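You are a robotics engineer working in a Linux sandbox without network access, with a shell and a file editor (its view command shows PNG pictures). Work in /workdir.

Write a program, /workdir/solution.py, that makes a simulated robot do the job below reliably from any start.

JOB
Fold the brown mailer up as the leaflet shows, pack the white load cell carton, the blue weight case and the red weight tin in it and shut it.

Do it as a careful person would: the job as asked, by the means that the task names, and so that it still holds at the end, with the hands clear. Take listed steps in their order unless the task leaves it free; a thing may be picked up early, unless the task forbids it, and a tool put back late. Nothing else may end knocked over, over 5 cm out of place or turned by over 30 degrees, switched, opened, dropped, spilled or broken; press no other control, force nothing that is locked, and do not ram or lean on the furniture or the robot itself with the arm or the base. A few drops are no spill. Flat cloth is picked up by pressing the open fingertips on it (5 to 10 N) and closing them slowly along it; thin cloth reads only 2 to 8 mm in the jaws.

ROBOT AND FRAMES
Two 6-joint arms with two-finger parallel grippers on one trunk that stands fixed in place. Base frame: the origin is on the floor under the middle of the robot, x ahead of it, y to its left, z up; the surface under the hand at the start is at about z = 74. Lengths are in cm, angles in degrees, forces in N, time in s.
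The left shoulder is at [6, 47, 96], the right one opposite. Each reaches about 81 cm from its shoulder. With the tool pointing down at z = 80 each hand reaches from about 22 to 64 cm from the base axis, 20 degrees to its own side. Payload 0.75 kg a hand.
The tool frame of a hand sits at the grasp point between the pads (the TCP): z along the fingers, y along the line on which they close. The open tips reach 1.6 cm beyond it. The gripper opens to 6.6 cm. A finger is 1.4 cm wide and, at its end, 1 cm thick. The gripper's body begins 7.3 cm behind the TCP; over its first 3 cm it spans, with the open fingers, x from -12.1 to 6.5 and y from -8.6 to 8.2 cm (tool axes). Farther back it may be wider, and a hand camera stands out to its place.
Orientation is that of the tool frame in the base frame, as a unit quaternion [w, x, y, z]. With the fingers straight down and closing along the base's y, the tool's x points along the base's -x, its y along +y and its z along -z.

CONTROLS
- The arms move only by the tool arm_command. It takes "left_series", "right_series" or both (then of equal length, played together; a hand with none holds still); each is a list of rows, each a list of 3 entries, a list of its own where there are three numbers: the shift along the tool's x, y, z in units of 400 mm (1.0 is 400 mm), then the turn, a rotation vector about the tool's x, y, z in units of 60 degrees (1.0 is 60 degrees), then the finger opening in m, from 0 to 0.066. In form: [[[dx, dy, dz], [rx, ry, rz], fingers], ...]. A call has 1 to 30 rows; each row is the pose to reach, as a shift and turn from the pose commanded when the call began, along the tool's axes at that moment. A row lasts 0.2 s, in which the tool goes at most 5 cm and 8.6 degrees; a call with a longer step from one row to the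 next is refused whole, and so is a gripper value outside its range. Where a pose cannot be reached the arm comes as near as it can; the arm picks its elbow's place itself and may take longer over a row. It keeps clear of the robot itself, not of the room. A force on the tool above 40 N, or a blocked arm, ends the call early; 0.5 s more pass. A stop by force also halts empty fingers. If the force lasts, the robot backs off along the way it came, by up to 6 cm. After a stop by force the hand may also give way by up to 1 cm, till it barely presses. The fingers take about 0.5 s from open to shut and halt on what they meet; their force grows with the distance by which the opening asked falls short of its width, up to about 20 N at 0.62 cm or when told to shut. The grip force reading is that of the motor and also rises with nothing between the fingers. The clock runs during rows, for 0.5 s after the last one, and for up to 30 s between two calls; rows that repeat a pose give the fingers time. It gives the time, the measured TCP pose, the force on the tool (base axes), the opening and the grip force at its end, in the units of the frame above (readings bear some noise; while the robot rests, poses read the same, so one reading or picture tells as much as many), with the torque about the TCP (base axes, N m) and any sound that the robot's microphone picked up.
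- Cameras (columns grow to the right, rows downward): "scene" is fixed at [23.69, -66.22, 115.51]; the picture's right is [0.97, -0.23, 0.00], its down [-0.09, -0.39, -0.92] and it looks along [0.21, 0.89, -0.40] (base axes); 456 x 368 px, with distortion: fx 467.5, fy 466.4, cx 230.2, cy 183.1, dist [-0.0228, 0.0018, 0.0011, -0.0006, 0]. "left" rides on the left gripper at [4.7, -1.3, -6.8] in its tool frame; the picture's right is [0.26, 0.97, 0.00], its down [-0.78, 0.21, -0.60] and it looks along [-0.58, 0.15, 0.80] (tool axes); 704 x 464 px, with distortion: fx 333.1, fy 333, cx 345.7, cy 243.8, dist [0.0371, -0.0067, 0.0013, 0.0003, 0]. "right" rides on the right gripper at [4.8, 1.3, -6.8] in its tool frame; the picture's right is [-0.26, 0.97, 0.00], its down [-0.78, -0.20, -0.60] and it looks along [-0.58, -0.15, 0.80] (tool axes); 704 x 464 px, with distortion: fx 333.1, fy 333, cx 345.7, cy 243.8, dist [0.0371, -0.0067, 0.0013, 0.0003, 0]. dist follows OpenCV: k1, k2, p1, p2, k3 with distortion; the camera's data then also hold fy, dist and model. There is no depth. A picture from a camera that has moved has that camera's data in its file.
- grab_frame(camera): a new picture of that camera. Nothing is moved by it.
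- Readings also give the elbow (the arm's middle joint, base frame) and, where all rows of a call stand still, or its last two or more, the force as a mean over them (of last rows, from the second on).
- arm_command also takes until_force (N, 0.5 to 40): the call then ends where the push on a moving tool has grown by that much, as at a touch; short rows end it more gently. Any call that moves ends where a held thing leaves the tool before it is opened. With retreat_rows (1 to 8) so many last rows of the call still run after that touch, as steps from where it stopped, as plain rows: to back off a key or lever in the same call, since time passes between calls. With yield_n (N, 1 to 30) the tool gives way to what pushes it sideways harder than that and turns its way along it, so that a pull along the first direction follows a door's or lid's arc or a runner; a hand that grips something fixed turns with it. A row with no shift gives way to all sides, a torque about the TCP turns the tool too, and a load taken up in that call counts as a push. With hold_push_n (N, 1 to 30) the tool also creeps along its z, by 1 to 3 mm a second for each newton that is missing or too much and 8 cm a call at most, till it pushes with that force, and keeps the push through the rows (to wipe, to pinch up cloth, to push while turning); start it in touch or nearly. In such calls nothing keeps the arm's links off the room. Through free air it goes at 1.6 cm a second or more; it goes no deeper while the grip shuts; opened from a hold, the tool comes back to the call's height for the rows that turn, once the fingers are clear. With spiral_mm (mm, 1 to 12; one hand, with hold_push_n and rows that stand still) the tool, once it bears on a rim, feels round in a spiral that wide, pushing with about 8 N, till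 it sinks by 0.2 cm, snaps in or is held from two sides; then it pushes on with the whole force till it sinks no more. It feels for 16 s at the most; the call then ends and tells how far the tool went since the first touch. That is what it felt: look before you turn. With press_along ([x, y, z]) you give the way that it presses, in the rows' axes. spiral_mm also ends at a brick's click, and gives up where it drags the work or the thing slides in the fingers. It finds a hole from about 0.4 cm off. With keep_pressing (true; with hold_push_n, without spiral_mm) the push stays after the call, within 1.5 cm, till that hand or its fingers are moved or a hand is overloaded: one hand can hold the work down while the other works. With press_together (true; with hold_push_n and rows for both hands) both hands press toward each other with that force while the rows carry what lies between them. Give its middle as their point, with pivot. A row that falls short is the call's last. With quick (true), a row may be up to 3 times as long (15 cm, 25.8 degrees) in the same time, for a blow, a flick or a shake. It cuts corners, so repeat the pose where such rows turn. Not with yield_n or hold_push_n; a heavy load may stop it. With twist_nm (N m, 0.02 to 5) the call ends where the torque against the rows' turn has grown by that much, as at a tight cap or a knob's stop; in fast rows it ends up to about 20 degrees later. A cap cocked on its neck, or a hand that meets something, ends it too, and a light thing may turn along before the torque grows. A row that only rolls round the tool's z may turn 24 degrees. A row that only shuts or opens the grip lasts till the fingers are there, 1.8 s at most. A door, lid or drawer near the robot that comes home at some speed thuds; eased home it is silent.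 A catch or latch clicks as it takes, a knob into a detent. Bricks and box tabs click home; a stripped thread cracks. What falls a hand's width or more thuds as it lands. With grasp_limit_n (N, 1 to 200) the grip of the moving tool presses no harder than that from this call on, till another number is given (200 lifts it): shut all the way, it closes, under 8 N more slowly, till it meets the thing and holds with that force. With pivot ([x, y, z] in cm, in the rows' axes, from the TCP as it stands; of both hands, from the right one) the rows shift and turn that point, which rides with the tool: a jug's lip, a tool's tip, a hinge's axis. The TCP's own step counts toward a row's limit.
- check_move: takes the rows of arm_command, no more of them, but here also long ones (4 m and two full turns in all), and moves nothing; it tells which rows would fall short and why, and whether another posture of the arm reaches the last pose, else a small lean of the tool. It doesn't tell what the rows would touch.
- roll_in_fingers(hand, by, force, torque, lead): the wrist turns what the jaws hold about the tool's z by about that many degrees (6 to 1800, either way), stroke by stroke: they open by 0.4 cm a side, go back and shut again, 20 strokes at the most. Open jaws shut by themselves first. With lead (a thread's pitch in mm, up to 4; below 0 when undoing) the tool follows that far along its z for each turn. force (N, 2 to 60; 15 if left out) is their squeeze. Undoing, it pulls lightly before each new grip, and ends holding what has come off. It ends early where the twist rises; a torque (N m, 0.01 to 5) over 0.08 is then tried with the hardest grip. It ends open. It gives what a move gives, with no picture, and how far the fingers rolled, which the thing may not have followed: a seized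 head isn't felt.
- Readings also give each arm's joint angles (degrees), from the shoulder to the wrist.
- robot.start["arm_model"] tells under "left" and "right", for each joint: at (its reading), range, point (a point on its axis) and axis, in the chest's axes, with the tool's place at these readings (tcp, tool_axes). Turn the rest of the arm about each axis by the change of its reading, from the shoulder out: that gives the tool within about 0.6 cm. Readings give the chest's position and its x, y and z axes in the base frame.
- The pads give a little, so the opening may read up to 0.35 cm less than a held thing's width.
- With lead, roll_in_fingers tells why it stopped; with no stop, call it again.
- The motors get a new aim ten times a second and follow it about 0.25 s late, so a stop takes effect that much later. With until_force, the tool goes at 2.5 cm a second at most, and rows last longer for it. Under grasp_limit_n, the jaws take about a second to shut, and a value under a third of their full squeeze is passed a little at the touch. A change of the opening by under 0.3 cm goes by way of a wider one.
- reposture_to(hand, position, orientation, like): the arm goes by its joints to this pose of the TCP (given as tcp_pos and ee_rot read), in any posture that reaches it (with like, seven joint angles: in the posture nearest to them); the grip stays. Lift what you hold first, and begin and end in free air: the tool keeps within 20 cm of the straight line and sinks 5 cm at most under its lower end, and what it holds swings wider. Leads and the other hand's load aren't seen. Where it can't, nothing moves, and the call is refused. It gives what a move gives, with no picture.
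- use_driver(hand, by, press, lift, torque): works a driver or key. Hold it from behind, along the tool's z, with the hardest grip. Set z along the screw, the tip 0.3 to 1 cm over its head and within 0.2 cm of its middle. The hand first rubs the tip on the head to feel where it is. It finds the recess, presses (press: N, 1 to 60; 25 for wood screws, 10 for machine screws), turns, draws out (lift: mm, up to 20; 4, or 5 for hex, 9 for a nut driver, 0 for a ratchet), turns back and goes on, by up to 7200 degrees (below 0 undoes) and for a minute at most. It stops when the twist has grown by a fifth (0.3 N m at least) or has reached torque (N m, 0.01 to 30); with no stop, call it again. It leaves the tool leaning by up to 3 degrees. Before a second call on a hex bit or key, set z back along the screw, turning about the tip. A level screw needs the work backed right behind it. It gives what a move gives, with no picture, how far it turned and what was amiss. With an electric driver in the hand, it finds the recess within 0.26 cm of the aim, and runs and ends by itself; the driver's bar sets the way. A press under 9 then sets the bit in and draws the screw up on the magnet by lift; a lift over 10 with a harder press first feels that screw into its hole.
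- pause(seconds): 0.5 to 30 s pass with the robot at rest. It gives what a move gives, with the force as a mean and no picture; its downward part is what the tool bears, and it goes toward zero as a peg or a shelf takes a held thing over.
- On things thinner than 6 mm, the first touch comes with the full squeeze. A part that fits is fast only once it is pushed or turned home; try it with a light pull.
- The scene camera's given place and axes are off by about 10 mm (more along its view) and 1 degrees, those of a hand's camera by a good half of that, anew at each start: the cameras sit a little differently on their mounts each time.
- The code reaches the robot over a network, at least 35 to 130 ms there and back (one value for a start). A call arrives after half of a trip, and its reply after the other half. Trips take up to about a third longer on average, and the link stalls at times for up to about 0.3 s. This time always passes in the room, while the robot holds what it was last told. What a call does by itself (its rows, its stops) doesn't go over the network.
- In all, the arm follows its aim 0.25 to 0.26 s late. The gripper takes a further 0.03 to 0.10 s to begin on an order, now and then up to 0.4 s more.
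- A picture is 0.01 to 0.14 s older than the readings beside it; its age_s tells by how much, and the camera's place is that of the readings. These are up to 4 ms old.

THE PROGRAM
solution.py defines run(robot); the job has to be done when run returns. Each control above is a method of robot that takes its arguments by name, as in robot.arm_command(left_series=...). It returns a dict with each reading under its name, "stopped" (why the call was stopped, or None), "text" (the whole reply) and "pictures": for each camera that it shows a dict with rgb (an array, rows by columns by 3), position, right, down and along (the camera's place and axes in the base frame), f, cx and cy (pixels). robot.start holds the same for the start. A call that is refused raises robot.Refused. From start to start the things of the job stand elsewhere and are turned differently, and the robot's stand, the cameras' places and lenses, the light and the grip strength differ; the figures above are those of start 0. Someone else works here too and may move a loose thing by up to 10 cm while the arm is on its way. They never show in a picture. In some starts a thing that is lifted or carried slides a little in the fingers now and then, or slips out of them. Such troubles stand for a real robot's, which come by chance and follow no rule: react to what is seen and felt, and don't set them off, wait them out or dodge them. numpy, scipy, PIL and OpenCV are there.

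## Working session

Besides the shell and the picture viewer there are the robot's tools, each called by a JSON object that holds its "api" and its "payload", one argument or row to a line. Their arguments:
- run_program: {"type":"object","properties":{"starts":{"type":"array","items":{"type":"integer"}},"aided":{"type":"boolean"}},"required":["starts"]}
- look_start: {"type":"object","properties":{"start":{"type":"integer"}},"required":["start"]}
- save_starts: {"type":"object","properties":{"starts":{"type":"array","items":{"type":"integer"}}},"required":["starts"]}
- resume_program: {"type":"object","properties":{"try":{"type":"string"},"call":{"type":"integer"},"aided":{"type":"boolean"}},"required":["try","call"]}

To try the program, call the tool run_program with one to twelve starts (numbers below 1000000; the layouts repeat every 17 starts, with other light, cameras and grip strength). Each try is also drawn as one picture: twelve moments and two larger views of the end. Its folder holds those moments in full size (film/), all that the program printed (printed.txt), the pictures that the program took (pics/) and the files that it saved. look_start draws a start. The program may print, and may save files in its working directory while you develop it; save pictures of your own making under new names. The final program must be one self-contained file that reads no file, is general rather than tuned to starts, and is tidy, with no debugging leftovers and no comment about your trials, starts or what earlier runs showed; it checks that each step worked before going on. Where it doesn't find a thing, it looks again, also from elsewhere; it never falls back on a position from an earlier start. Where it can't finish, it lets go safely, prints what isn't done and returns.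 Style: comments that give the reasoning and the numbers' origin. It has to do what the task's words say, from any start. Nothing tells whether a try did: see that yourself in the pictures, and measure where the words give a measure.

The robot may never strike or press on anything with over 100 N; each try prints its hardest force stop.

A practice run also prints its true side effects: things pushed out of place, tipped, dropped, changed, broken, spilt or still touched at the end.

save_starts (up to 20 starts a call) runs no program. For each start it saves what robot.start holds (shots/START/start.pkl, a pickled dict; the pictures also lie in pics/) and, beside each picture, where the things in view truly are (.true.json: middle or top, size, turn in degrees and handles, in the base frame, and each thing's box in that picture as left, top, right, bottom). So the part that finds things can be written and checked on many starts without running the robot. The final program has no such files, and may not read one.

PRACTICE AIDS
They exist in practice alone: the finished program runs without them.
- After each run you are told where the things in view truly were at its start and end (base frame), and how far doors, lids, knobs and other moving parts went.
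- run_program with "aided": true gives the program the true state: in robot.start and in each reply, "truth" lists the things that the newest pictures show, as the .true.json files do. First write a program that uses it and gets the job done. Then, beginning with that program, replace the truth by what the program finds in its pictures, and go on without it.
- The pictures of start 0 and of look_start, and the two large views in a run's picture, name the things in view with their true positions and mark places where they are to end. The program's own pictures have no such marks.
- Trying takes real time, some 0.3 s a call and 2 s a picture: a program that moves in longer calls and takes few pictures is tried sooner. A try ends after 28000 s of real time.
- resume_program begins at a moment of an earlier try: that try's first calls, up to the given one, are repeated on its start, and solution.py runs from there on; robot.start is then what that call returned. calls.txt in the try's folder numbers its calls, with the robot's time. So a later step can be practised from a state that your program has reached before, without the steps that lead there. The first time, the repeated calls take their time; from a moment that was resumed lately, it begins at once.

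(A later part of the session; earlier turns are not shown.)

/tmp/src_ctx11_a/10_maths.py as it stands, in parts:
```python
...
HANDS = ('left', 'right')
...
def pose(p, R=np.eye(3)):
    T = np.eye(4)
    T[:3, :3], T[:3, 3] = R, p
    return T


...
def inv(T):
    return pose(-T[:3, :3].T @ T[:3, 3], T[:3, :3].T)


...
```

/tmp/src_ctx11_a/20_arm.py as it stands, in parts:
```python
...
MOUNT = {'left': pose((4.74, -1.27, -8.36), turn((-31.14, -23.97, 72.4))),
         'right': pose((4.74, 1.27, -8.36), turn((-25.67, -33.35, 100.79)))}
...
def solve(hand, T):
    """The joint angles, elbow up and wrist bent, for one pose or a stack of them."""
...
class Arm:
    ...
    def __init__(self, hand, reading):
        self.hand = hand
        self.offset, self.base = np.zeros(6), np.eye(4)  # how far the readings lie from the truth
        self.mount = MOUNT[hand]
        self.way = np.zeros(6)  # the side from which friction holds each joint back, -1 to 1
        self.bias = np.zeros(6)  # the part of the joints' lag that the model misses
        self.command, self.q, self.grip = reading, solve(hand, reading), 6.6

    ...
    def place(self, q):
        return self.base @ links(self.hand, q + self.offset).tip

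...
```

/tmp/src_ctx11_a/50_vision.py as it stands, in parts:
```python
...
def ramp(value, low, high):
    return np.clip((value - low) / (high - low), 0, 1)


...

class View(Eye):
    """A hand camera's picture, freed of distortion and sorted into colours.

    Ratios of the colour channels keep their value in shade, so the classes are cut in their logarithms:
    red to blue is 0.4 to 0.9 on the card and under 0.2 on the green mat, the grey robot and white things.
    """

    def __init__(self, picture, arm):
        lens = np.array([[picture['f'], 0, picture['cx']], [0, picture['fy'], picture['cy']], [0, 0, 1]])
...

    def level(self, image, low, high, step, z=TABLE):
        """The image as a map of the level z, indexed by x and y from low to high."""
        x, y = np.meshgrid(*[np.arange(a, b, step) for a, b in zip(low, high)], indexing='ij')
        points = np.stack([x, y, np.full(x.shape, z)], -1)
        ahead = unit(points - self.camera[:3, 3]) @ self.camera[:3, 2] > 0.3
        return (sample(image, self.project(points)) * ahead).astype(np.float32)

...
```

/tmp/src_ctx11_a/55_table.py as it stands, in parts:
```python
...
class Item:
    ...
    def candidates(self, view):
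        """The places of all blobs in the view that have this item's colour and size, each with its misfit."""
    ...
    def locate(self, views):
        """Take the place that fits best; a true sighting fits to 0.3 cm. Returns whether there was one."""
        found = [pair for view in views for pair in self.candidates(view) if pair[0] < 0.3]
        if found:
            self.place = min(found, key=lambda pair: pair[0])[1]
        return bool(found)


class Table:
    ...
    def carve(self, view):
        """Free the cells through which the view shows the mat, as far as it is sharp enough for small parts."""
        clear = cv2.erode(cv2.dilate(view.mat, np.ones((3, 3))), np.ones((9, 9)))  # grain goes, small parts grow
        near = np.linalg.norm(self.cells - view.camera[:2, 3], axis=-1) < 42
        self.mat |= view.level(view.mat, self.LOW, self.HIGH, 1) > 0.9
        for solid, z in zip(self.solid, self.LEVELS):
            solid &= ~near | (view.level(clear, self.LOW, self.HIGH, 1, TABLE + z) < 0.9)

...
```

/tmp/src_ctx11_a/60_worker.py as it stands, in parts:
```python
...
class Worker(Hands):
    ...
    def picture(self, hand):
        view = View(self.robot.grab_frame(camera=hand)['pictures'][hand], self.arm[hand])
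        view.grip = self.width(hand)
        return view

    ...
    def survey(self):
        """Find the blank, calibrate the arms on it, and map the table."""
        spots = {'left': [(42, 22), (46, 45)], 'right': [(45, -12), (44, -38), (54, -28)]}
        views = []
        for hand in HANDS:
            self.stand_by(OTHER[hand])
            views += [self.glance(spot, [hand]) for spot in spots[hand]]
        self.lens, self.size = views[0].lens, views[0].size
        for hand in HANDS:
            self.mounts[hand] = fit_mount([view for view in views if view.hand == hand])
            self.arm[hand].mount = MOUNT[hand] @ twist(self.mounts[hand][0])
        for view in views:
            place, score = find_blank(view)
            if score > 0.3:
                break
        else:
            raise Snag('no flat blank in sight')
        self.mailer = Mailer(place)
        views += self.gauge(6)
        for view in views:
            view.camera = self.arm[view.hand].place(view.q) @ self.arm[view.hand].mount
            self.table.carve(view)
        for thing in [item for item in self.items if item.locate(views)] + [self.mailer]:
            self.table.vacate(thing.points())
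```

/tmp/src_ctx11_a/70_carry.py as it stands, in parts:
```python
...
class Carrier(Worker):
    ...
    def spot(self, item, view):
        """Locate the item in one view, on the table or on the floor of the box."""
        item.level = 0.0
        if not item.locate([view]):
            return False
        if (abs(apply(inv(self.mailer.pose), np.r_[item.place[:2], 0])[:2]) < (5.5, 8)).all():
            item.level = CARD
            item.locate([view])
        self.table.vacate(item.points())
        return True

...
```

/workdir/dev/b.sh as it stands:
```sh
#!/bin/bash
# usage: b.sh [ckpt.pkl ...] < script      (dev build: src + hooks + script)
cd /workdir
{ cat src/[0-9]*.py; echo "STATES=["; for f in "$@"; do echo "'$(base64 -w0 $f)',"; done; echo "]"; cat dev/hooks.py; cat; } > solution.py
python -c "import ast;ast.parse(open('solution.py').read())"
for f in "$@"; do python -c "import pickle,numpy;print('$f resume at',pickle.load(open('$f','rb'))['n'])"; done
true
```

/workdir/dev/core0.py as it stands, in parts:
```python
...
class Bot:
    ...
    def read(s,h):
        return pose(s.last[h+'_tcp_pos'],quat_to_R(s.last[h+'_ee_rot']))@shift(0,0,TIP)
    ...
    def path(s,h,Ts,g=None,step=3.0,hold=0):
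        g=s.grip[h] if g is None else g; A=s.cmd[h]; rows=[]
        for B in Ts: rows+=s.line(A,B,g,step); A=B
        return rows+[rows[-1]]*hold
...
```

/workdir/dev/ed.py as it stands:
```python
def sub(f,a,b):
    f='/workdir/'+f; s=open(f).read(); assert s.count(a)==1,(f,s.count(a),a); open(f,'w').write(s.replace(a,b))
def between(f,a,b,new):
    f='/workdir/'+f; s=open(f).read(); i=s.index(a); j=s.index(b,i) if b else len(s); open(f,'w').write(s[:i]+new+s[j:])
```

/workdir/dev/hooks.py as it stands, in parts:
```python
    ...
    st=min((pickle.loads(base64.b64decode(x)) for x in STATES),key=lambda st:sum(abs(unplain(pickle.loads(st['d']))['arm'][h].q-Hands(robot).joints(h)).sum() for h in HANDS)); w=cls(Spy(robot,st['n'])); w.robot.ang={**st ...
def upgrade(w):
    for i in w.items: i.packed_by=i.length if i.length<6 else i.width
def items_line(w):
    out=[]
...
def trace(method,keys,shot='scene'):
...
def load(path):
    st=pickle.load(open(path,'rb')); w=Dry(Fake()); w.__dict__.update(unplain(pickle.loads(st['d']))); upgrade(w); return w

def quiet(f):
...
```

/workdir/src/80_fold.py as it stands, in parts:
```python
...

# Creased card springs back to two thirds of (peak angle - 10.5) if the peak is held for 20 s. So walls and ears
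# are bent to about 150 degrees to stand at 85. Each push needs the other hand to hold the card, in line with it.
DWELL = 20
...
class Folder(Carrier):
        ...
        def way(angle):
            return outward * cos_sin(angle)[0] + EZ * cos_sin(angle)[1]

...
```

```bash
cd /workdir; python - <<'E'
import cv2,numpy as np
a=[cv2.imread(f'runs/065_start20/pics/{n}.png') for n in('012_right','015_right','022_left','043_right')]
cv2.imwrite('pics/m.png',np.vstack([np.hstack(a[:2]),np.hstack(a[2:])]))
E
cat > /tmp/wb2.py <<'E'
import cv2,numpy as np,glob,sys
# cast per camera from the start pictures: mat colour (log r/g, b/g), and the grey robot/white
out=[]
for d in sorted(glob.glob('shots/*/pics'),key=lambda s:int(s.split('/')[1])):
    row=[d.split('/')[1]]
    for h in('left','right'):
        rgb=cv2.imread(glob.glob(d+f'/*_{h}.png')[0])[...,::-1]
        sm=cv2.GaussianBlur(rgb.astype(np.float32),(0,0),2)+4
        r,g,b=np.moveaxis(np.log(sm),-1,0); light,warm,green=sm[...,1],r-b,g-(r+b)/2
        sel=(green>0.08)&(light>50)&(abs(warm)<0.42)
        row+=[round(float(sel.mean()),2),round(float(np.median(warm[sel])),2),round(float(np.median(green[sel])),2),round(float(np.median(light[sel]))),'|']
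    print(*row)
E
python /tmp/wb2.py
```

```text
0 0.28 0.1 0.16 136 | 0.37 0.08 0.15 133 |
1 0.3 -0.02 0.17 120 | 0.33 -0.04 0.16 113 |
2 0.31 0.02 0.19 119 | 0.46 0.01 0.19 126 |
3 0.3 0.01 0.17 111 | 0.42 0.02 0.17 92 |
4 0.34 -0.06 0.18 131 | 0.33 0.02 0.17 93 |
5 0.31 0.06 0.17 118 | 0.32 0.09 0.15 107 |
6 0.29 -0.1 0.18 123 | 0.45 -0.09 0.17 103 |
7 0.28 -0.02 0.19 132 | 0.44 -0.01 0.21 103 |
8 0.25 0.06 0.16 132 | 0.31 0.13 0.16 97 |
9 0.52 -0.09 0.16 161 | 0.45 -0.08 0.16 135 |
10 0.29 0.04 0.18 112 | 0.38 0.01 0.16 157 |
11 0.3 -0.14 0.16 103 | 0.47 -0.12 0.16 150 |
12 0.3 -0.0 0.19 97 | 0.37 0.02 0.17 100 |
13 0.26 0.07 0.15 109 | 0.38 0.07 0.16 98 |
14 0.29 0.05 0.18 112 | 0.46 0.01 0.19 118 |
15 0.25 0.04 0.14 111 | 0.46 0.05 0.15 106 |
16 0.27 0.05 0.16 118 | 0.38 0.06 0.17 121 |
17 0.35 0.03 0.18 150 | 0.3 0.07 0.17 138 |
18 0.44 -0.11 0.16 147 | 0.38 0.0 0.15 112 |
19 0.3 -0.18 0.18 108 | 0.38 -0.12 0.16 89 |
20 0.3 0.09 0.15 131 | 0.29 0.31 0.12 130 |
21 0.32 0.05 0.17 126 | 0.35 0.03 0.16 101 |
22 0.29 -0.05 0.16 122 | 0.41 -0.01 0.15 117 |
23 0.29 -0.03 0.19 145 | 0.36 0.01 0.19 106 |
24 0.29 -0.01 0.17 115 | 0.36 -0.02 0.17 110 |
25 0.32 -0.16 0.16 121 | 0.28 -0.06 0.16 98 |
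26 0.29 0.01 0.18 150 | 0.39 -0.01 0.17 170 |
27 0.26 -0.02 0.14 100 | 0.39 -0.05 0.15 120 |
28 0.35 0.03 0.17 120 | 0.47 0.03 0.17 137 |
29 0.31 -0.02 0.17 123 | 0.42 0.0 0.17 119 |
30 0.29 -0.03 0.18 126 | 0.42 -0.05 0.16 124 |
31 0.38 -0.12 0.17 136 | 0.43 -0.14 0.17 104 |
32 0.3 0.06 0.16 99 | 0.39 -0.0 0.16 101 |
33 0.27 0.1 0.17 125 | 0.33 0.1 0.14 101 |
34 0.28 0.11 0.16 124 | 0.42 0.11 0.17 118 |
35 0.35 0.01 0.16 112 | 0.39 0.05 0.15 167 |
36 0.31 0.02 0.19 108 | 0.37 0.06 0.19 92 |
```

View /workdir/pics/m.png

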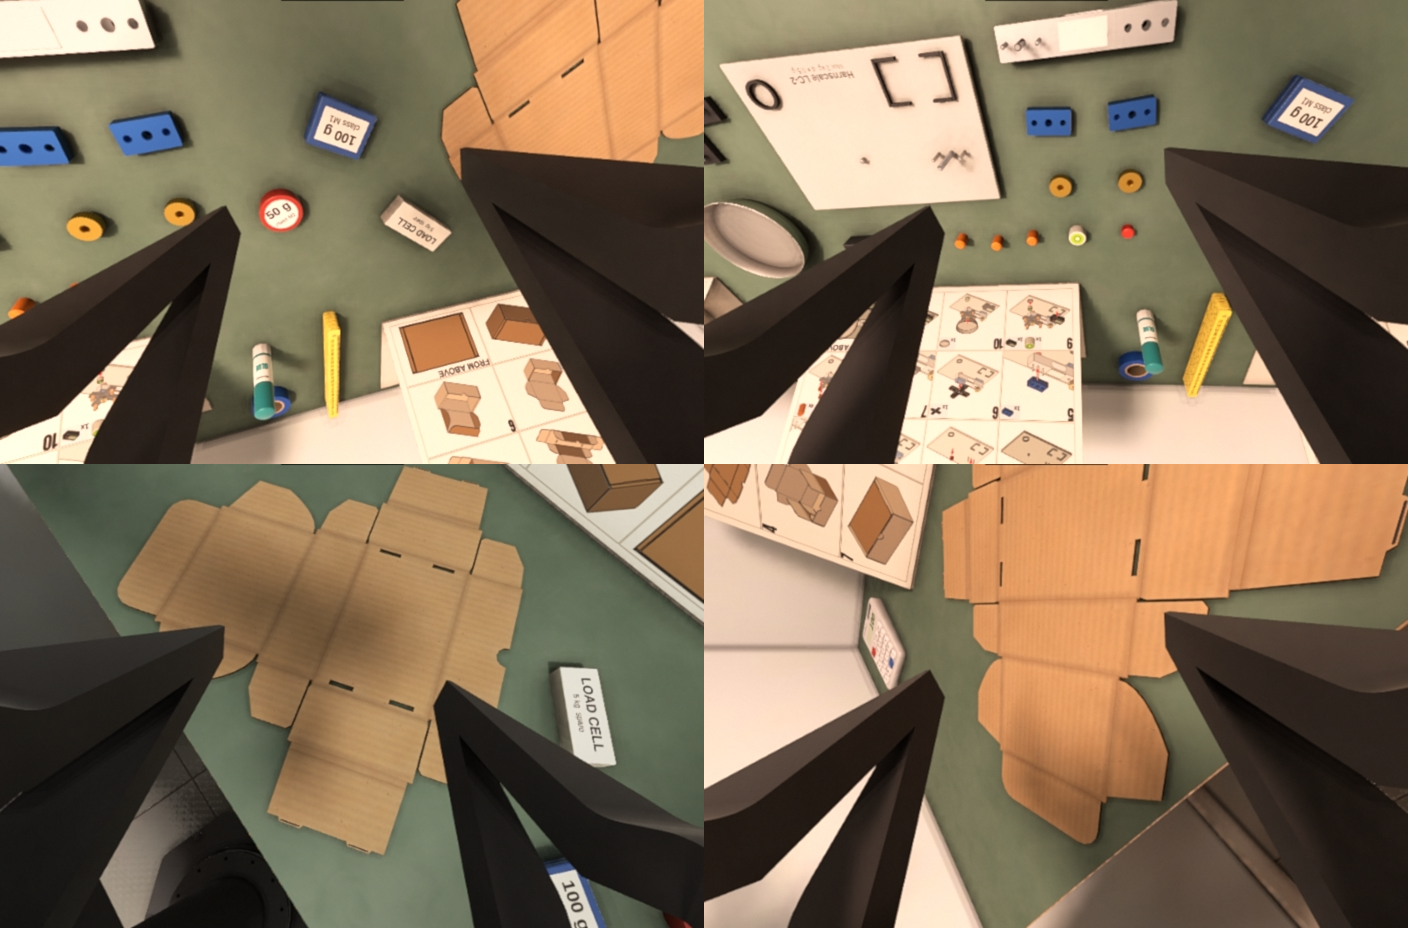

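```bash
cd /workdir; cp -r src /tmp/src_ctx12_a; cat dev/ed.py; cat runs/065_start20/pics/012_right.json | head -c 700; echo; python - <<'E'
exec(open('dev/ed.py').read())
between('src/50_vision.py','class View(Eye):','    def level(self','''def hues(rgb):
    """Log ratios of the colour channels, which keep their value in shade: red to blue, and green to these two."""
    r, g, b = np.moveaxis(np.log(rgb), -1, 0)
    return r - b, g - (r + b) / 2


def white_balance(rgb):
    """The channels' gains that give the mat, the greenest large thing in view, its true hues of 0 and 0.17."""
    warm, green = (hue[rgb[..., 1] > 50] for hue in hues(cv2.blur(rgb, (7, 7))))
    dull = abs(warm) < 0.5
    greenest = dull & (green >= np.quantile(green[dull], 0.9))
    mat = (abs(warm - np.median(warm[greenest])) < 0.1) & (green > np.median(green[greenest]) - 0.06)
    warm, green = np.median(warm[mat]), np.median(green[mat])
    return np.exp([green - 0.17 - warm / 2, 0, green - 0.17 + warm / 2]).astype(np.float32)


class View(Eye):
    """A hand camera's picture, freed of distortion and colour cast and sorted into colours.

    The log ratio of red to blue is 0.4 to 0.9 on the card and under 0.2 on the mat, the robot and white things.
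    """

    def __init__(self, picture, arm):
        lens = np.array([[picture['f'], 0, picture['cx']], [0, picture['fy'], picture['cy']], [0, 0, 1]])
        rgb = cv2.undistort(picture['rgb'], lens, np.asarray(picture['dist'], float))
        axes = Rotation.from_matrix(np.c_[picture['right'], picture['down'], picture['along']]).as_matrix()
        self.hand, self.grip = arm.hand, arm.grip
        self.q = solve(arm.hand, pose(picture['position'], axes) @ inv(MOUNT[arm.hand]))
        super().__init__(lens, rgb.shape[1::-1], arm.place(self.q) @ arm.mount)
        rgb = cv2.GaussianBlur(rgb.astype(np.float32), (0, 0), 0.8) + 4
        if arm.gains is None:
            arm.gains = white_balance(rgb)
        rgb = np.minimum(rgb * arm.gains, 259 * arm.gains.min())  # overexposed white has to stay white
        self.light, (warm, green) = rgb[..., 1], hues(rgb)
        red, blue = warm / 2 - green, -warm / 2 - green  # each against green
        self.card = ramp(warm, 0.14, 0.42) * (red > 0.17 * warm - 0.1 * (warm < 0.42)) * (red < 0.72 * warm)
        self.card *= self.light > 12
        self.mat = ((green > 0.094) & (abs(warm) < 0.2) & (red < -0.05)).astype(np.float32)
        self.red = ramp(red, 0.3, 0.6) * (red > 0.72 * warm)
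        self.blue = ramp(-warm, 0.35, 0.7) * (blue > 0.15)
        lit_mat = (self.mat > 0) & (self.light > 50)
        mat_light = np.median(self.light[lit_mat]) if lit_mat.mean() > 0.02 else 110
        grey = (1 - self.mat) * (abs(warm) < 0.22) * (abs(green) < 0.2)
        self.white = (grey * ramp(self.light / mat_light, 0.6, 0.8)).astype(np.float32)
        self.dark = np.maximum(grey - self.white, self.light <= 12).astype(np.float32)  # the robot, mostly
        # Evidence for the mailer's silhouette; the robot may hide anything, so it counts neither way.
        self.evidence = self.card - self.mat - self.white
        self.coarse = cv2.resize(self.evidence, (self.size[0] // 2, self.size[1] // 2), interpolation=cv2.INTER_AREA)

''')
sub('src/20_arm.py',"        self.mount = MOUNT[hand]\n","        self.mount, self.gains = MOUNT[hand], None  # its camera's place and white balance\n")
sub('dev/hooks.py',"def upgrade(w):\n","def upgrade(w):\n    for a in w.arm.values(): a.__dict__.setdefault('gains',None)\n")
E
sed -n 55,62p src/50_vision.py; ls runs/065_start0 | head -30
```

```text
def sub(f,a,b):
    f='/workdir/'+f; s=open(f).read(); assert s.count(a)==1,(f,s.count(a),a); open(f,'w').write(s.replace(a,b))
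def between(f,a,b,new):
    f='/workdir/'+f; s=open(f).read(); i=s.index(a); j=s.index(b,i) if b else len(s); open(f,'w').write(s[:i]+new+s[j:])
{"position": [32.28, -19.56, 105.61], "right": [0.0254, 0.972, 0.2338], "down": [0.7911, -0.1625, 0.5897], "along": [0.6112, 0.1699, -0.773], "f": 333.1, "cx": 345.7, "cy": 243.8, "fy": 333.0, "dist": [0.0371, -0.0067, 0.0013, 0.0003, 0], "model": "radial", "age_s": 0.015}


def white_balance(rgb):
    """The channels' gains that give the mat, the greenest large thing in view, its true hues of 0 and 0.17."""
    warm, green = (hue[rgb[..., 1] > 50] for hue in hues(cv2.blur(rgb, (7, 7))))
    dull = abs(warm) < 0.5
    greenest = dull & (green >= np.quantile(green[dull], 0.9))
    mat = (abs(warm - np.median(warm[greenest])) < 0.1) & (green > np.median(green[greenest]) - 0.06)
calls.txt
ck_back_wall.pkl
ck_ears.pkl
ck_front_wall.pkl
ck_make_room.pkl
ck_place_blank.pkl
ck_regauge.pkl
ck_survey.pkl
film
film.png
log.txt
map.png
pics
printed.txt
solution.py
```

```bash
cd /workdir; cat > dev/vt.py <<'E'
import json,sys,os
exec(open('/workdir/dev/off.py').read())
def pic(f):
    d=json.load(open(f[:-4]+'.json')); d['rgb']=cv2.imread(f)[...,::-1].copy(); return d
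def views_of(run,w,n=None):
    out=[]
    for f in sorted(glob.glob(run+'/pics/*_left.png')+glob.glob(run+'/pics/*_right.png'),key=lambda f:int(os.path.basename(f).split('_')[0])):
        k,h=os.path.basename(f)[:-4].split('_')
        if int(k)==0: continue
        if n and int(k)>n: break
        v=View(pic(f),w.arm[h]); v.name=f; out.append(v)
    return out
def classes(v):
    return (np.dstack([v.blue*255+v.white*255+v.dark*60,v.mat*160+v.white*255+v.card*140+v.dark*60,v.red*255+v.white*255+v.card*230+v.dark*60])).clip(0,255).astype(np.uint8)
if __name__=='__main__':
  for run in sys.argv[1:]:
    w=load(run+'/ck_survey.pkl'); n=pickle.load(open(run+'/ck_survey.pkl','rb'))['n']; vs=views_of(run,w,n)
    print(run,[w.arm[h].gains.round(2) for h in HANDS],len(vs))
    for it in w.items:
        c=[(round(m,2),os.path.basename(v.name)[:5],p.round(1)) for v in vs for m,p in it.candidates(v)]
        good=[x for x in c if x[0]<0.3]
        print('  ',it.colour,None if it.place is None else it.place.round(1),len(good),'of',len(c),min(c,key=lambda x:x[0]) if c else '', 'spread',np.ptp([x[2][:2] for x in good],axis=0).round(1) if good else '')
E
python dev/vt.py runs/065_start*
```

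```text
runs/065_start0 [array([0.94, 1.  , 1.04], dtype=float32), array([0.95, 1.  , 1.02], dtype=float32)] 11
   white [ 43.5 -12.3 107.3] 2 of 7 (0.04, '012_r', array([ 43.5, -12.3, 107.3])) spread [0.1 0.1]
   blue None 0 of 1 (0.71, '025_l', array([ 31.7, -10.1,  48.3])) spread 
   red [ 55.2 -19.5  16.1] 2 of 3 (0.07, '017_r', array([ 55.2, -19.5,  66.3])) spread [0. 0.]
runs/065_start10 [array([0.99, 1.  , 1.03], dtype=float32), array([0.99, 1.  , 1.  ], dtype=float32)] 12
   white [ 56.4 -13.  162.1] 3 of 15 (0.05, '012_r', array([ 56.4, -12.9, 162.1])) spread [0.1 0.4]
   blue [ 43.5 -14.   11.1] 1 of 7 (0.05, '012_r', array([ 43.5, -14. ,  11.1])) spread [0. 0.]
   red [ 35.2 -10.5 144.8] 1 of 7 (0.17, '029_l', array([ 35.1, -10.4, 129.2])) spread [0. 0.]
runs/065_start12 [array([1., 1., 1.], dtype=float32), array([0.99, 1.  , 1.02], dtype=float32)] 12
   white [47.2 -9.5 35.8] 1 of 6 (0.05, '012_r', array([47.2, -9.5, 36.2])) spread [0. 0.]
   blue None 0 of 0  spread 
   red [36.9  1.  47.8] 2 of 3 (0.08, '012_r', array([36.9,  1. , 52. ])) spread [0.  0.1]
runs/065_start13 [array([0.95, 1.  , 1.02], dtype=float32), array([0.96, 1.  , 1.02], dtype=float32)] 12
   white [ 53.  -16.8 149.8] 2 of 5 (0.04, '016_r', array([ 53. , -16.8, 149.8])) spread [0.1 0. ]
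   blue [ 35.5 -15.5  74.1] 1 of 1 (0.28, '012_r', array([ 35.7, -15.5,  83.9])) spread [0. 0.]
   red [42.2 -8.  26.5] 2 of 3 (0.07, '012_r', array([42.2, -8. ,  6.5])) spread [0.1 0. ]
runs/065_start14 [array([0.99, 1.  , 1.04], dtype=float32), array([1.02, 1.  , 1.03], dtype=float32)] 12
   white [ 55.   -4.1 121.3] 3 of 10 (0.05, '012_r', array([ 54.9,  -4.2, 121.1])) spread [0.1 0.1]
   blue None 0 of 0  spread 
   red [ 47.8 -17.   90.1] 3 of 6 (0.05, '016_r', array([ 47.8, -17. ,  40.1])) spread [0.1 0.2]
runs/065_start15 [array([0.96, 1.  , 1.  ], dtype=float32), array([0.96, 1.  , 1.01], dtype=float32)] 12
   white [ 44.6 -20.6  83.9] 3 of 10 (0.04, '012_r', array([ 44.6, -20.6,  84.1])) spread [0. 0.]
   blue [ 35.5 -12.9  24.3] 1 of 3 (0.05, '012_r', array([ 35.5, -12.9,  24.3])) spread [0. 0.]
   red None 0 of 0  spread 
runs/065_start16 [array([0.96, 1.  , 1.02], dtype=float32), array([0.97, 1.  , 1.03], dtype=float32)] 12
   white [ 58.  -10.7 112.6] 2 of 9 (0.04, '012_r', array([ 58. , -10.7, 112.6])) spread [0. 0.]
   blue None 0 of 1 (1.0, '012_r', array([35.5, -9. , 86.4])) spread 
   red [ 42.2 -17.5  69.3] 2 of 3 (0.08, '012_r', array([ 42.2, -17.5,  69.3])) spread [0.2 0. ]
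runs/065_start2 [array([1.  , 1.  , 1.02], dtype=float32), array([1.02, 1.  , 1.02], dtype=float32)] 12
   white [57.4  8.  70.1] 2 of 5 (0.06, '006_l', array([57.1,  8. , 70.5])) spread [0.3 0. ]
   blue None 0 of 1 (1.2, '006_l', array([28.9, -8.3, 21.9])) spread 
   red [43.7 -1.4 48.6] 2 of 3 (0.07, '012_r', array([43.7, -1.4, 48.5])) spread [0.1 0.1]
runs/065_start20 [array([0.94, 1.  , 1.03], dtype=float32), array([0.82, 1.  , 1.11], dtype=float32)] 34
   white [57.  -3.4 39.7] 7 of 37 (0.06, '012_r', array([55.6, -3.8, 51.3])) spread [2.2 1.2]
   blue None 3 of 10 (0.04, '084_r', array([ 42.8, -12.9,  65.4])) spread [0.6 0.2]
   red [ 50.9 -19.6 159.4] 5 of 12 (0.06, '017_r', array([ 50.5, -19.7,  90.8])) spread [0.7 0.2]
runs/065_start4 [array([1.04, 1.  , 0.98], dtype=float32), array([0.99, 1.  , 1.01], dtype=float32)] 12
   white [ 52.7  -8.9 161.7] 3 of 17 (0.05, '012_r', array([ 52.7,  -8.9, 161.5])) spread [0.1 0.1]
   blue [61.6 -8.3 96.6] 3 of 3 (0.09, '012_r', array([61.6, -8.3, 96.6])) spread [0.1 0.3]
   red [ 54.6 -16.5  58.8] 2 of 4 (0.06, '016_r', array([ 54.6, -16.5,  58.8])) spread [0. 0.]
runs/065_start6 [array([1.05, 1.  , 0.96], dtype=float32), array([1.05, 1.  , 0.96], dtype=float32)] 13
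   white [37.7 -5.7 11. ] 1 of 11 (0.03, '012_r', array([37.7, -5.7, 11. ])) spread [0. 0.]
   blue [ 55.5 -18.8  17.2] 2 of 3 (0.08, '017_r', array([ 55.5, -18.8,  17.2])) spread [0.1 0.1]
   red [46.9 -8.3 29.6] 1 of 2 (0.07, '012_r', array([46.9, -8.3, 29.6])) spread [0. 0.]
runs/065_start8 [array([0.96, 1.  , 1.02], dtype=float32), array([0.93, 1.  , 1.06], dtype=float32)] 12
   white [51.  -7.4 77.7] 3 of 14 (0.04, '012_r', array([51. , -7.4, 77.7])) spread [0.1 0.2]
   blue [ 36.7 -11.  116.1] 1 of 4 (0.06, '012_r', array([ 36.7, -11.1, 116.4])) spread [0. 0.]
   red [ 52.2 -17.3  43.7] 2 of 4 (0.07, '017_r', array([ 52.2, -17.3,  63.7])) spread [0.1 0.1]
```

```bash
cd /workdir; cat > /tmp/a.py <<'E'
__name__='x'
exec(open('/workdir/dev/vt.py').read())
ims=[]
for run,n in (('runs/065_start16','012_right'),('runs/065_start20','012_right')):
    w=load(run+'/ck_survey.pkl'); f=f'{run}/pics/{n}.png'; v=View(pic(f),w.arm['right']); ims.append(np.hstack([cv2.imread(f),classes(v)]))
m=cv2.imread('runs/065_start12/map.png'); m2=cv2.imread('runs/065_start16/map.png'); mm=np.hstack([m,m2]); mm=cv2.resize(mm,(1408,int(mm.shape[0]*1408/mm.shape[1])))
cv2.imwrite('pics/m.png',np.vstack(ims+[mm]))
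E
python /tmp/a.py; cat runs/065_start12/log.txt | cut -c1-200 | head -40
```

```text
mailer [ 34.92  32.45 -32.21] 12 1 edge 22 white [47.2 -9.5 35.8] err[-0.1  0. ] blue None red [36.9  1.  47.8] err[-0.1  0.1]
CKPT survey 44 t 100 pics 17 cpu 13
   found  [ 28.8  -9.2 147. ] err[-0.1 -0.1] red [36.
   carry white right lean 0 skew 0 w 3.4 [47.2 -9.5 35.8] -> [ 56. -20.] -60
   found  [ 55.8 -20.2 119.9] err[-0.2  0. ] blue [ 2
While trying to move the blue weight case aside: there is no way to move the blue weight case aside.
   found  [ 28.8  -9.1 148. ] err[-0.1 -0. ] red [36.
While trying to move the blue weight case aside: there is no way to move the blue weight case aside.
   found  [ 28.8  -9.1 148.6] err[-0.1 -0. ] red [36.
While trying to move the blue weight case aside: there is no way to move the blue weight case aside.
   found  [ 28.8  -9.1 147.7] err[-0.1  0. ] red [36.
While trying to move the blue weight case aside: there is no way to move the blue weight case aside.
   found  [ 28.8  -9.1 147.7] err[-0.1 -0. ] red [36.
While trying to move the blue weight case aside: there is no way to move the blue weight case aside.
   found  [ 28.8  -9.1 147.5] err[-0.1  0. ] red [36.
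GIVEUP could not move the blue weight case aside
real 178
```

View /workdir/pics/m.png

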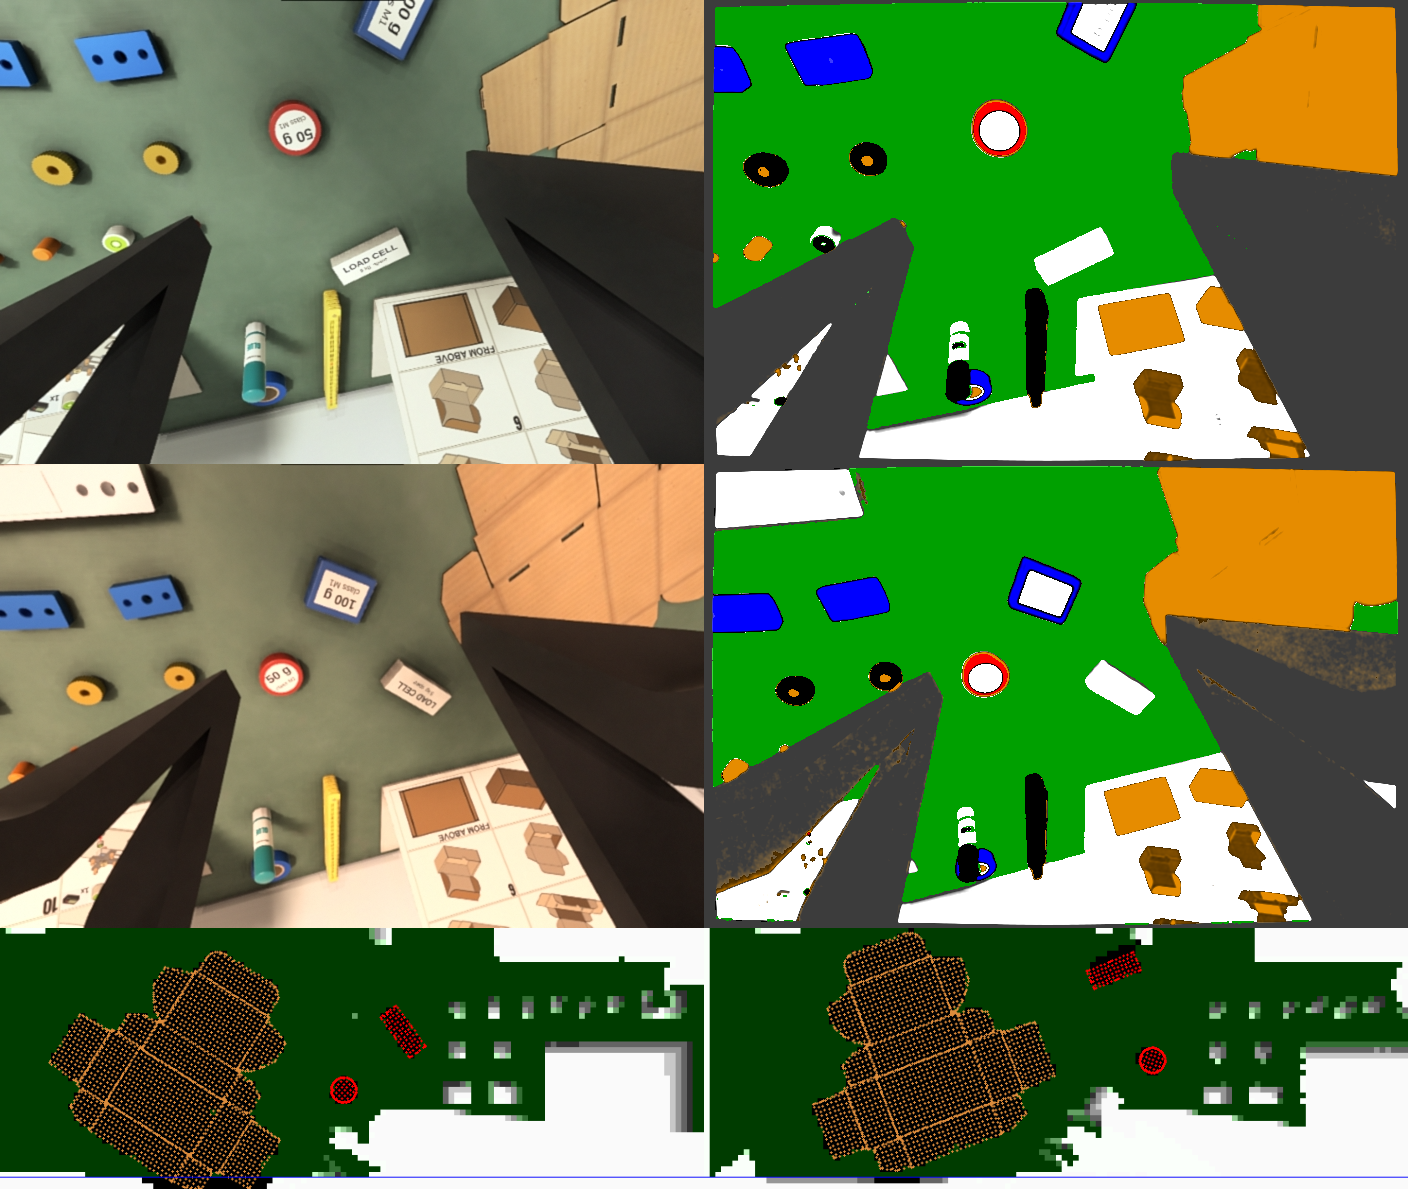

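```bash
cd /workdir; python - <<'E'
exec(open('dev/ed.py').read())
sub('src/60_worker.py',"'right': [(45, -12), (44, -38), (54, -28)]}","'right': [(45, -12), (31, -10), (32, -30), (44, -38), (54, -28)]}")
sub('src/70_carry.py',"""        item.level = 0.0
        if not item.locate([view]):""","""        self.table.carve(view)
        item.level = 0.0
        if not item.locate([view]):""")
sub('src/80_fold.py',"""So walls and ears
# are bent to about 150 degrees to stand at 85.""","""So walls and ears
# are bent to 150 or 165 degrees to stand at 85.""")
E
cat dev/selfc.py | head -40; cat dev/lay17.py | head -40; cat dev/lg.sh; cat dev/sw.py
```

```text
exec(open('/workdir/dev/off.py').read())
WORST={}
_play=Dry.play
def play(s,series,free=False):
    n=max(len(r) for r in series.values()); B={}
    for h in HANDS:
        if h in series:
            rows=[series[h][min(k,len(series[h])-1)] for k in range(n)]
            B[h]=[arm_balls(s.arm[h],s.arm[h].joints(r.pose),max(r.grip,0)) for r in rows]
        else: B[h]=[arm_balls(s.arm[h],s.arm[h].q,s.width(h))]*n
    names=[f.name for f in traceback.extract_stack() if f.name not in('<module>','play','work','move','<lambda>','pursue','fold','action','jaws','rise')]
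    for k in range(n):
        (a,ra),(b,rb)=B['left'][k],B['right'][k]; D=cdist(a[0],b[0])-ra[:,None]-rb; i,j=np.unravel_index(D.argmin(),D.shape)
        key=(*names[:3],list(series)[0])
        if D.min()<WORST.get(key,(2.0,))[0]: WORST[key]=(round(D.min(),1),i,j)
    return _play(s,series,free)
Dry.play=play
w=offline((38,18,-9),[(43,-12,20),(31,-11,70),(55,-19,0)])
for name in STAGES[1:]:
    if name=='regauge': continue
    getattr(w,name)()
for k,v in WORST.items(): print(k,*v)
# dry run of make_room + pack_all on all layouts with the start-4 map shifted
exec(open('/workdir/dev/off.py').read())
import json,sys,io,contextlib
def truth(k):
    T={}
    for f in glob.glob(f'/workdir/shots/{k}/pics/*.true.json')+glob.glob(f'/workdir/shots/{k+17}/pics/*.true.json'):
        d=json.load(open(f))
        for t in (d if isinstance(d,list) else d.get('things',d.get('truth'))): T[t['name']]=t
    return T
def world(k):
    T=truth(k); w=load('/workdir/runs/058_start4/ck_survey.pkl'); dx,dy=np.round(np.array(T['thumb nut']['centre'][:2])-(44,-29)).astype(int) if 'thumb nut' in T else (0,0)
    w.table.solid[:,:,56:]=False; w.table.solid[:,:,40:]=False; w.table.mat[2:]=True
    w.table.solid=np.roll(w.table.solid,(dx,dy),(1,2)); w.table.solid[:,:dx]=False; w.table.mat[:2+dx]=False
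    m=T['brown mailer']; w.mailer=Mailer((*m['centre'][:2],wrap(m['yaw']+90)))
    for it in w.items: it.place=vec(*T[it.name]['centre'][:2],T[it.name]['yaw'])
    for h in HANDS: w.arm[h].q=w.arm[h].joints(STAND_BY[h])
    return w,(dx,dy)
if __name__=='__main__':
  for k in map(int,sys.argv[1:]):
    w,d=world(k); t=time.time(); out=io.StringIO()
    try:
      with contextlib.redirect_stdout(out):
        w.make_room(); w.place_blank(); w.mailer.place=PACK.copy(); w.mailer.angles.update(OPEN_BOX); print('|'); w.pack_all()
    except GiveUp as e: out.write('GIVEUP '+str(e))
    L=[l.strip() for l in out.getvalue().split('\n')]; L=[l for i,l in enumerate(L) if l not in L[:i]]
    import re
    print(k,d[0],d[1],round(time.time()-t),re.sub(r' +',' ',' '.join(L).replace('carry ','; ').replace(' skew 0','').replace('lean ','L').replace('right','r').replace('left','l'))[:520],flush=True)
#!/bin/bash
# lg.sh run_dir from_stage   (condensed log)
awk -v s="CKPT $2" 'f||s=="CKPT "{print} index($0,s)==1{f=1}' runs/$1/log.txt | grep -v "^   touch" | sed 's/\[0.1 0.1 0.[12]\] //; s/  */ /g; s/While trying to/!/' | cut -c1-${3:-140} | grep -v "^ *File\|^ *~\|^ *\^\|Traceback\|^ lambda\|^ self\|^ raise\|^ getattr\|^$"
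#!/usr/bin/env python3
"""sw.py RUN [hand] [min_sum]: condensed side-wall trace."""
import re,sys
run=sys.argv[1]; want=sys.argv[2] if len(sys.argv)>2 else 'lr'; least=float(sys.argv[3]) if len(sys.argv)>3 else 100
for line in open(f'/workdir/runs/{run}/log.txt'):
    m=re.match(r'\s*(\d+) (roll_s|stroke|latch|press_|\w+)\s+([lr]) \[(.*?)\] e \[(.*?)\] F \[(.*?)\] g (\S+)\s+(\S+) o \[(.*?)\] dM \[(.*?)\]',line)
    if m and m.group(2) in ('roll_s','stroke','latch','press_') and m.group(3) in want:
        S=m.group(3).upper(); v=dict((k,float(x)) for k,x in re.findall(r'(\w+)[=~](-?\d+)',line))
        if S+'outer' not in v: continue
        o,t,i=(v.get(S+k,-1) for k in('outer','top','inner'))
        if o+t+i<least: continue
        f=lambda s:' '.join(s.split())
        print(f"{m.group(1)} {m.group(2)[:3]} {m.group(3)} [{f(m.group(4))}] e[{f(m.group(5))}] F[{f(m.group(6))}] g{m.group(7)}/{m.group(8)} dM[{f(m.group(10))}] {o:.0f} {t:.0f} {i:.0f} ear {v.get(S+'fear',-1):.0f} {v.get(S+'bear',-1):.0f} fb {v.get('front',-1):.0f} {v.get('back',-1):.0f}")
    elif 'click' in line or 'While' in line or 'GIVEUP' in line: print(line.strip()[:100])
```

```bash
cd /workdir; dev/b.sh <<'E'
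trace('roll_side','Router Rtop Rinner Rfear Rbear Louter Ltop Linner Lfear Lbear front back',shot='scene'); trace('raise_back','back lid Lwing Lbear Rbear'); trace('shut','lid tuck back front'); trace('press_lid','lid tuck back'); trace('lower_wings','lid Lwing Rwing back'); run=quiet(whole)
E
timeout 500 python dev/selfc.py 2>&1 | tail -12
```

```text
     tight fly left -0.7 raise_back
   carry white right lean 6 skew 0 w 3.4 [ 45.5 -21.5  30. ] -> [34.1  3. ] 0
   carry blue right lean 6 skew 0 w 5.6 [ 30.5 -21.5  60. ] -> [36.3 -3. ] 90
   carry red right lean 0 skew 0 w 4.4 [ 55. -19.   0.] -> [31.4 -3.2] 30
     room right [1.  1.3 1.7 2.3]
     room right [-2.2 -0.6  1.   1.7  1.1  0.5]
     room left [-1.7 -1.1  0.3  1.7  1.1  0.5]
     room left [0.4 1.5 2.2 2.5]
     room left [ 4.3 -1.5  4.2 -1.5  4.2 -1.5]
     room right [-0.6  4.3 -0.6  4.2 -0.5  4.2]
     room right [0.9 0.5 1.4 0.3 0.4 0.2]
('front_wall', 'raise_front', 'lift_flap', 'left') 2.0 7 7
```

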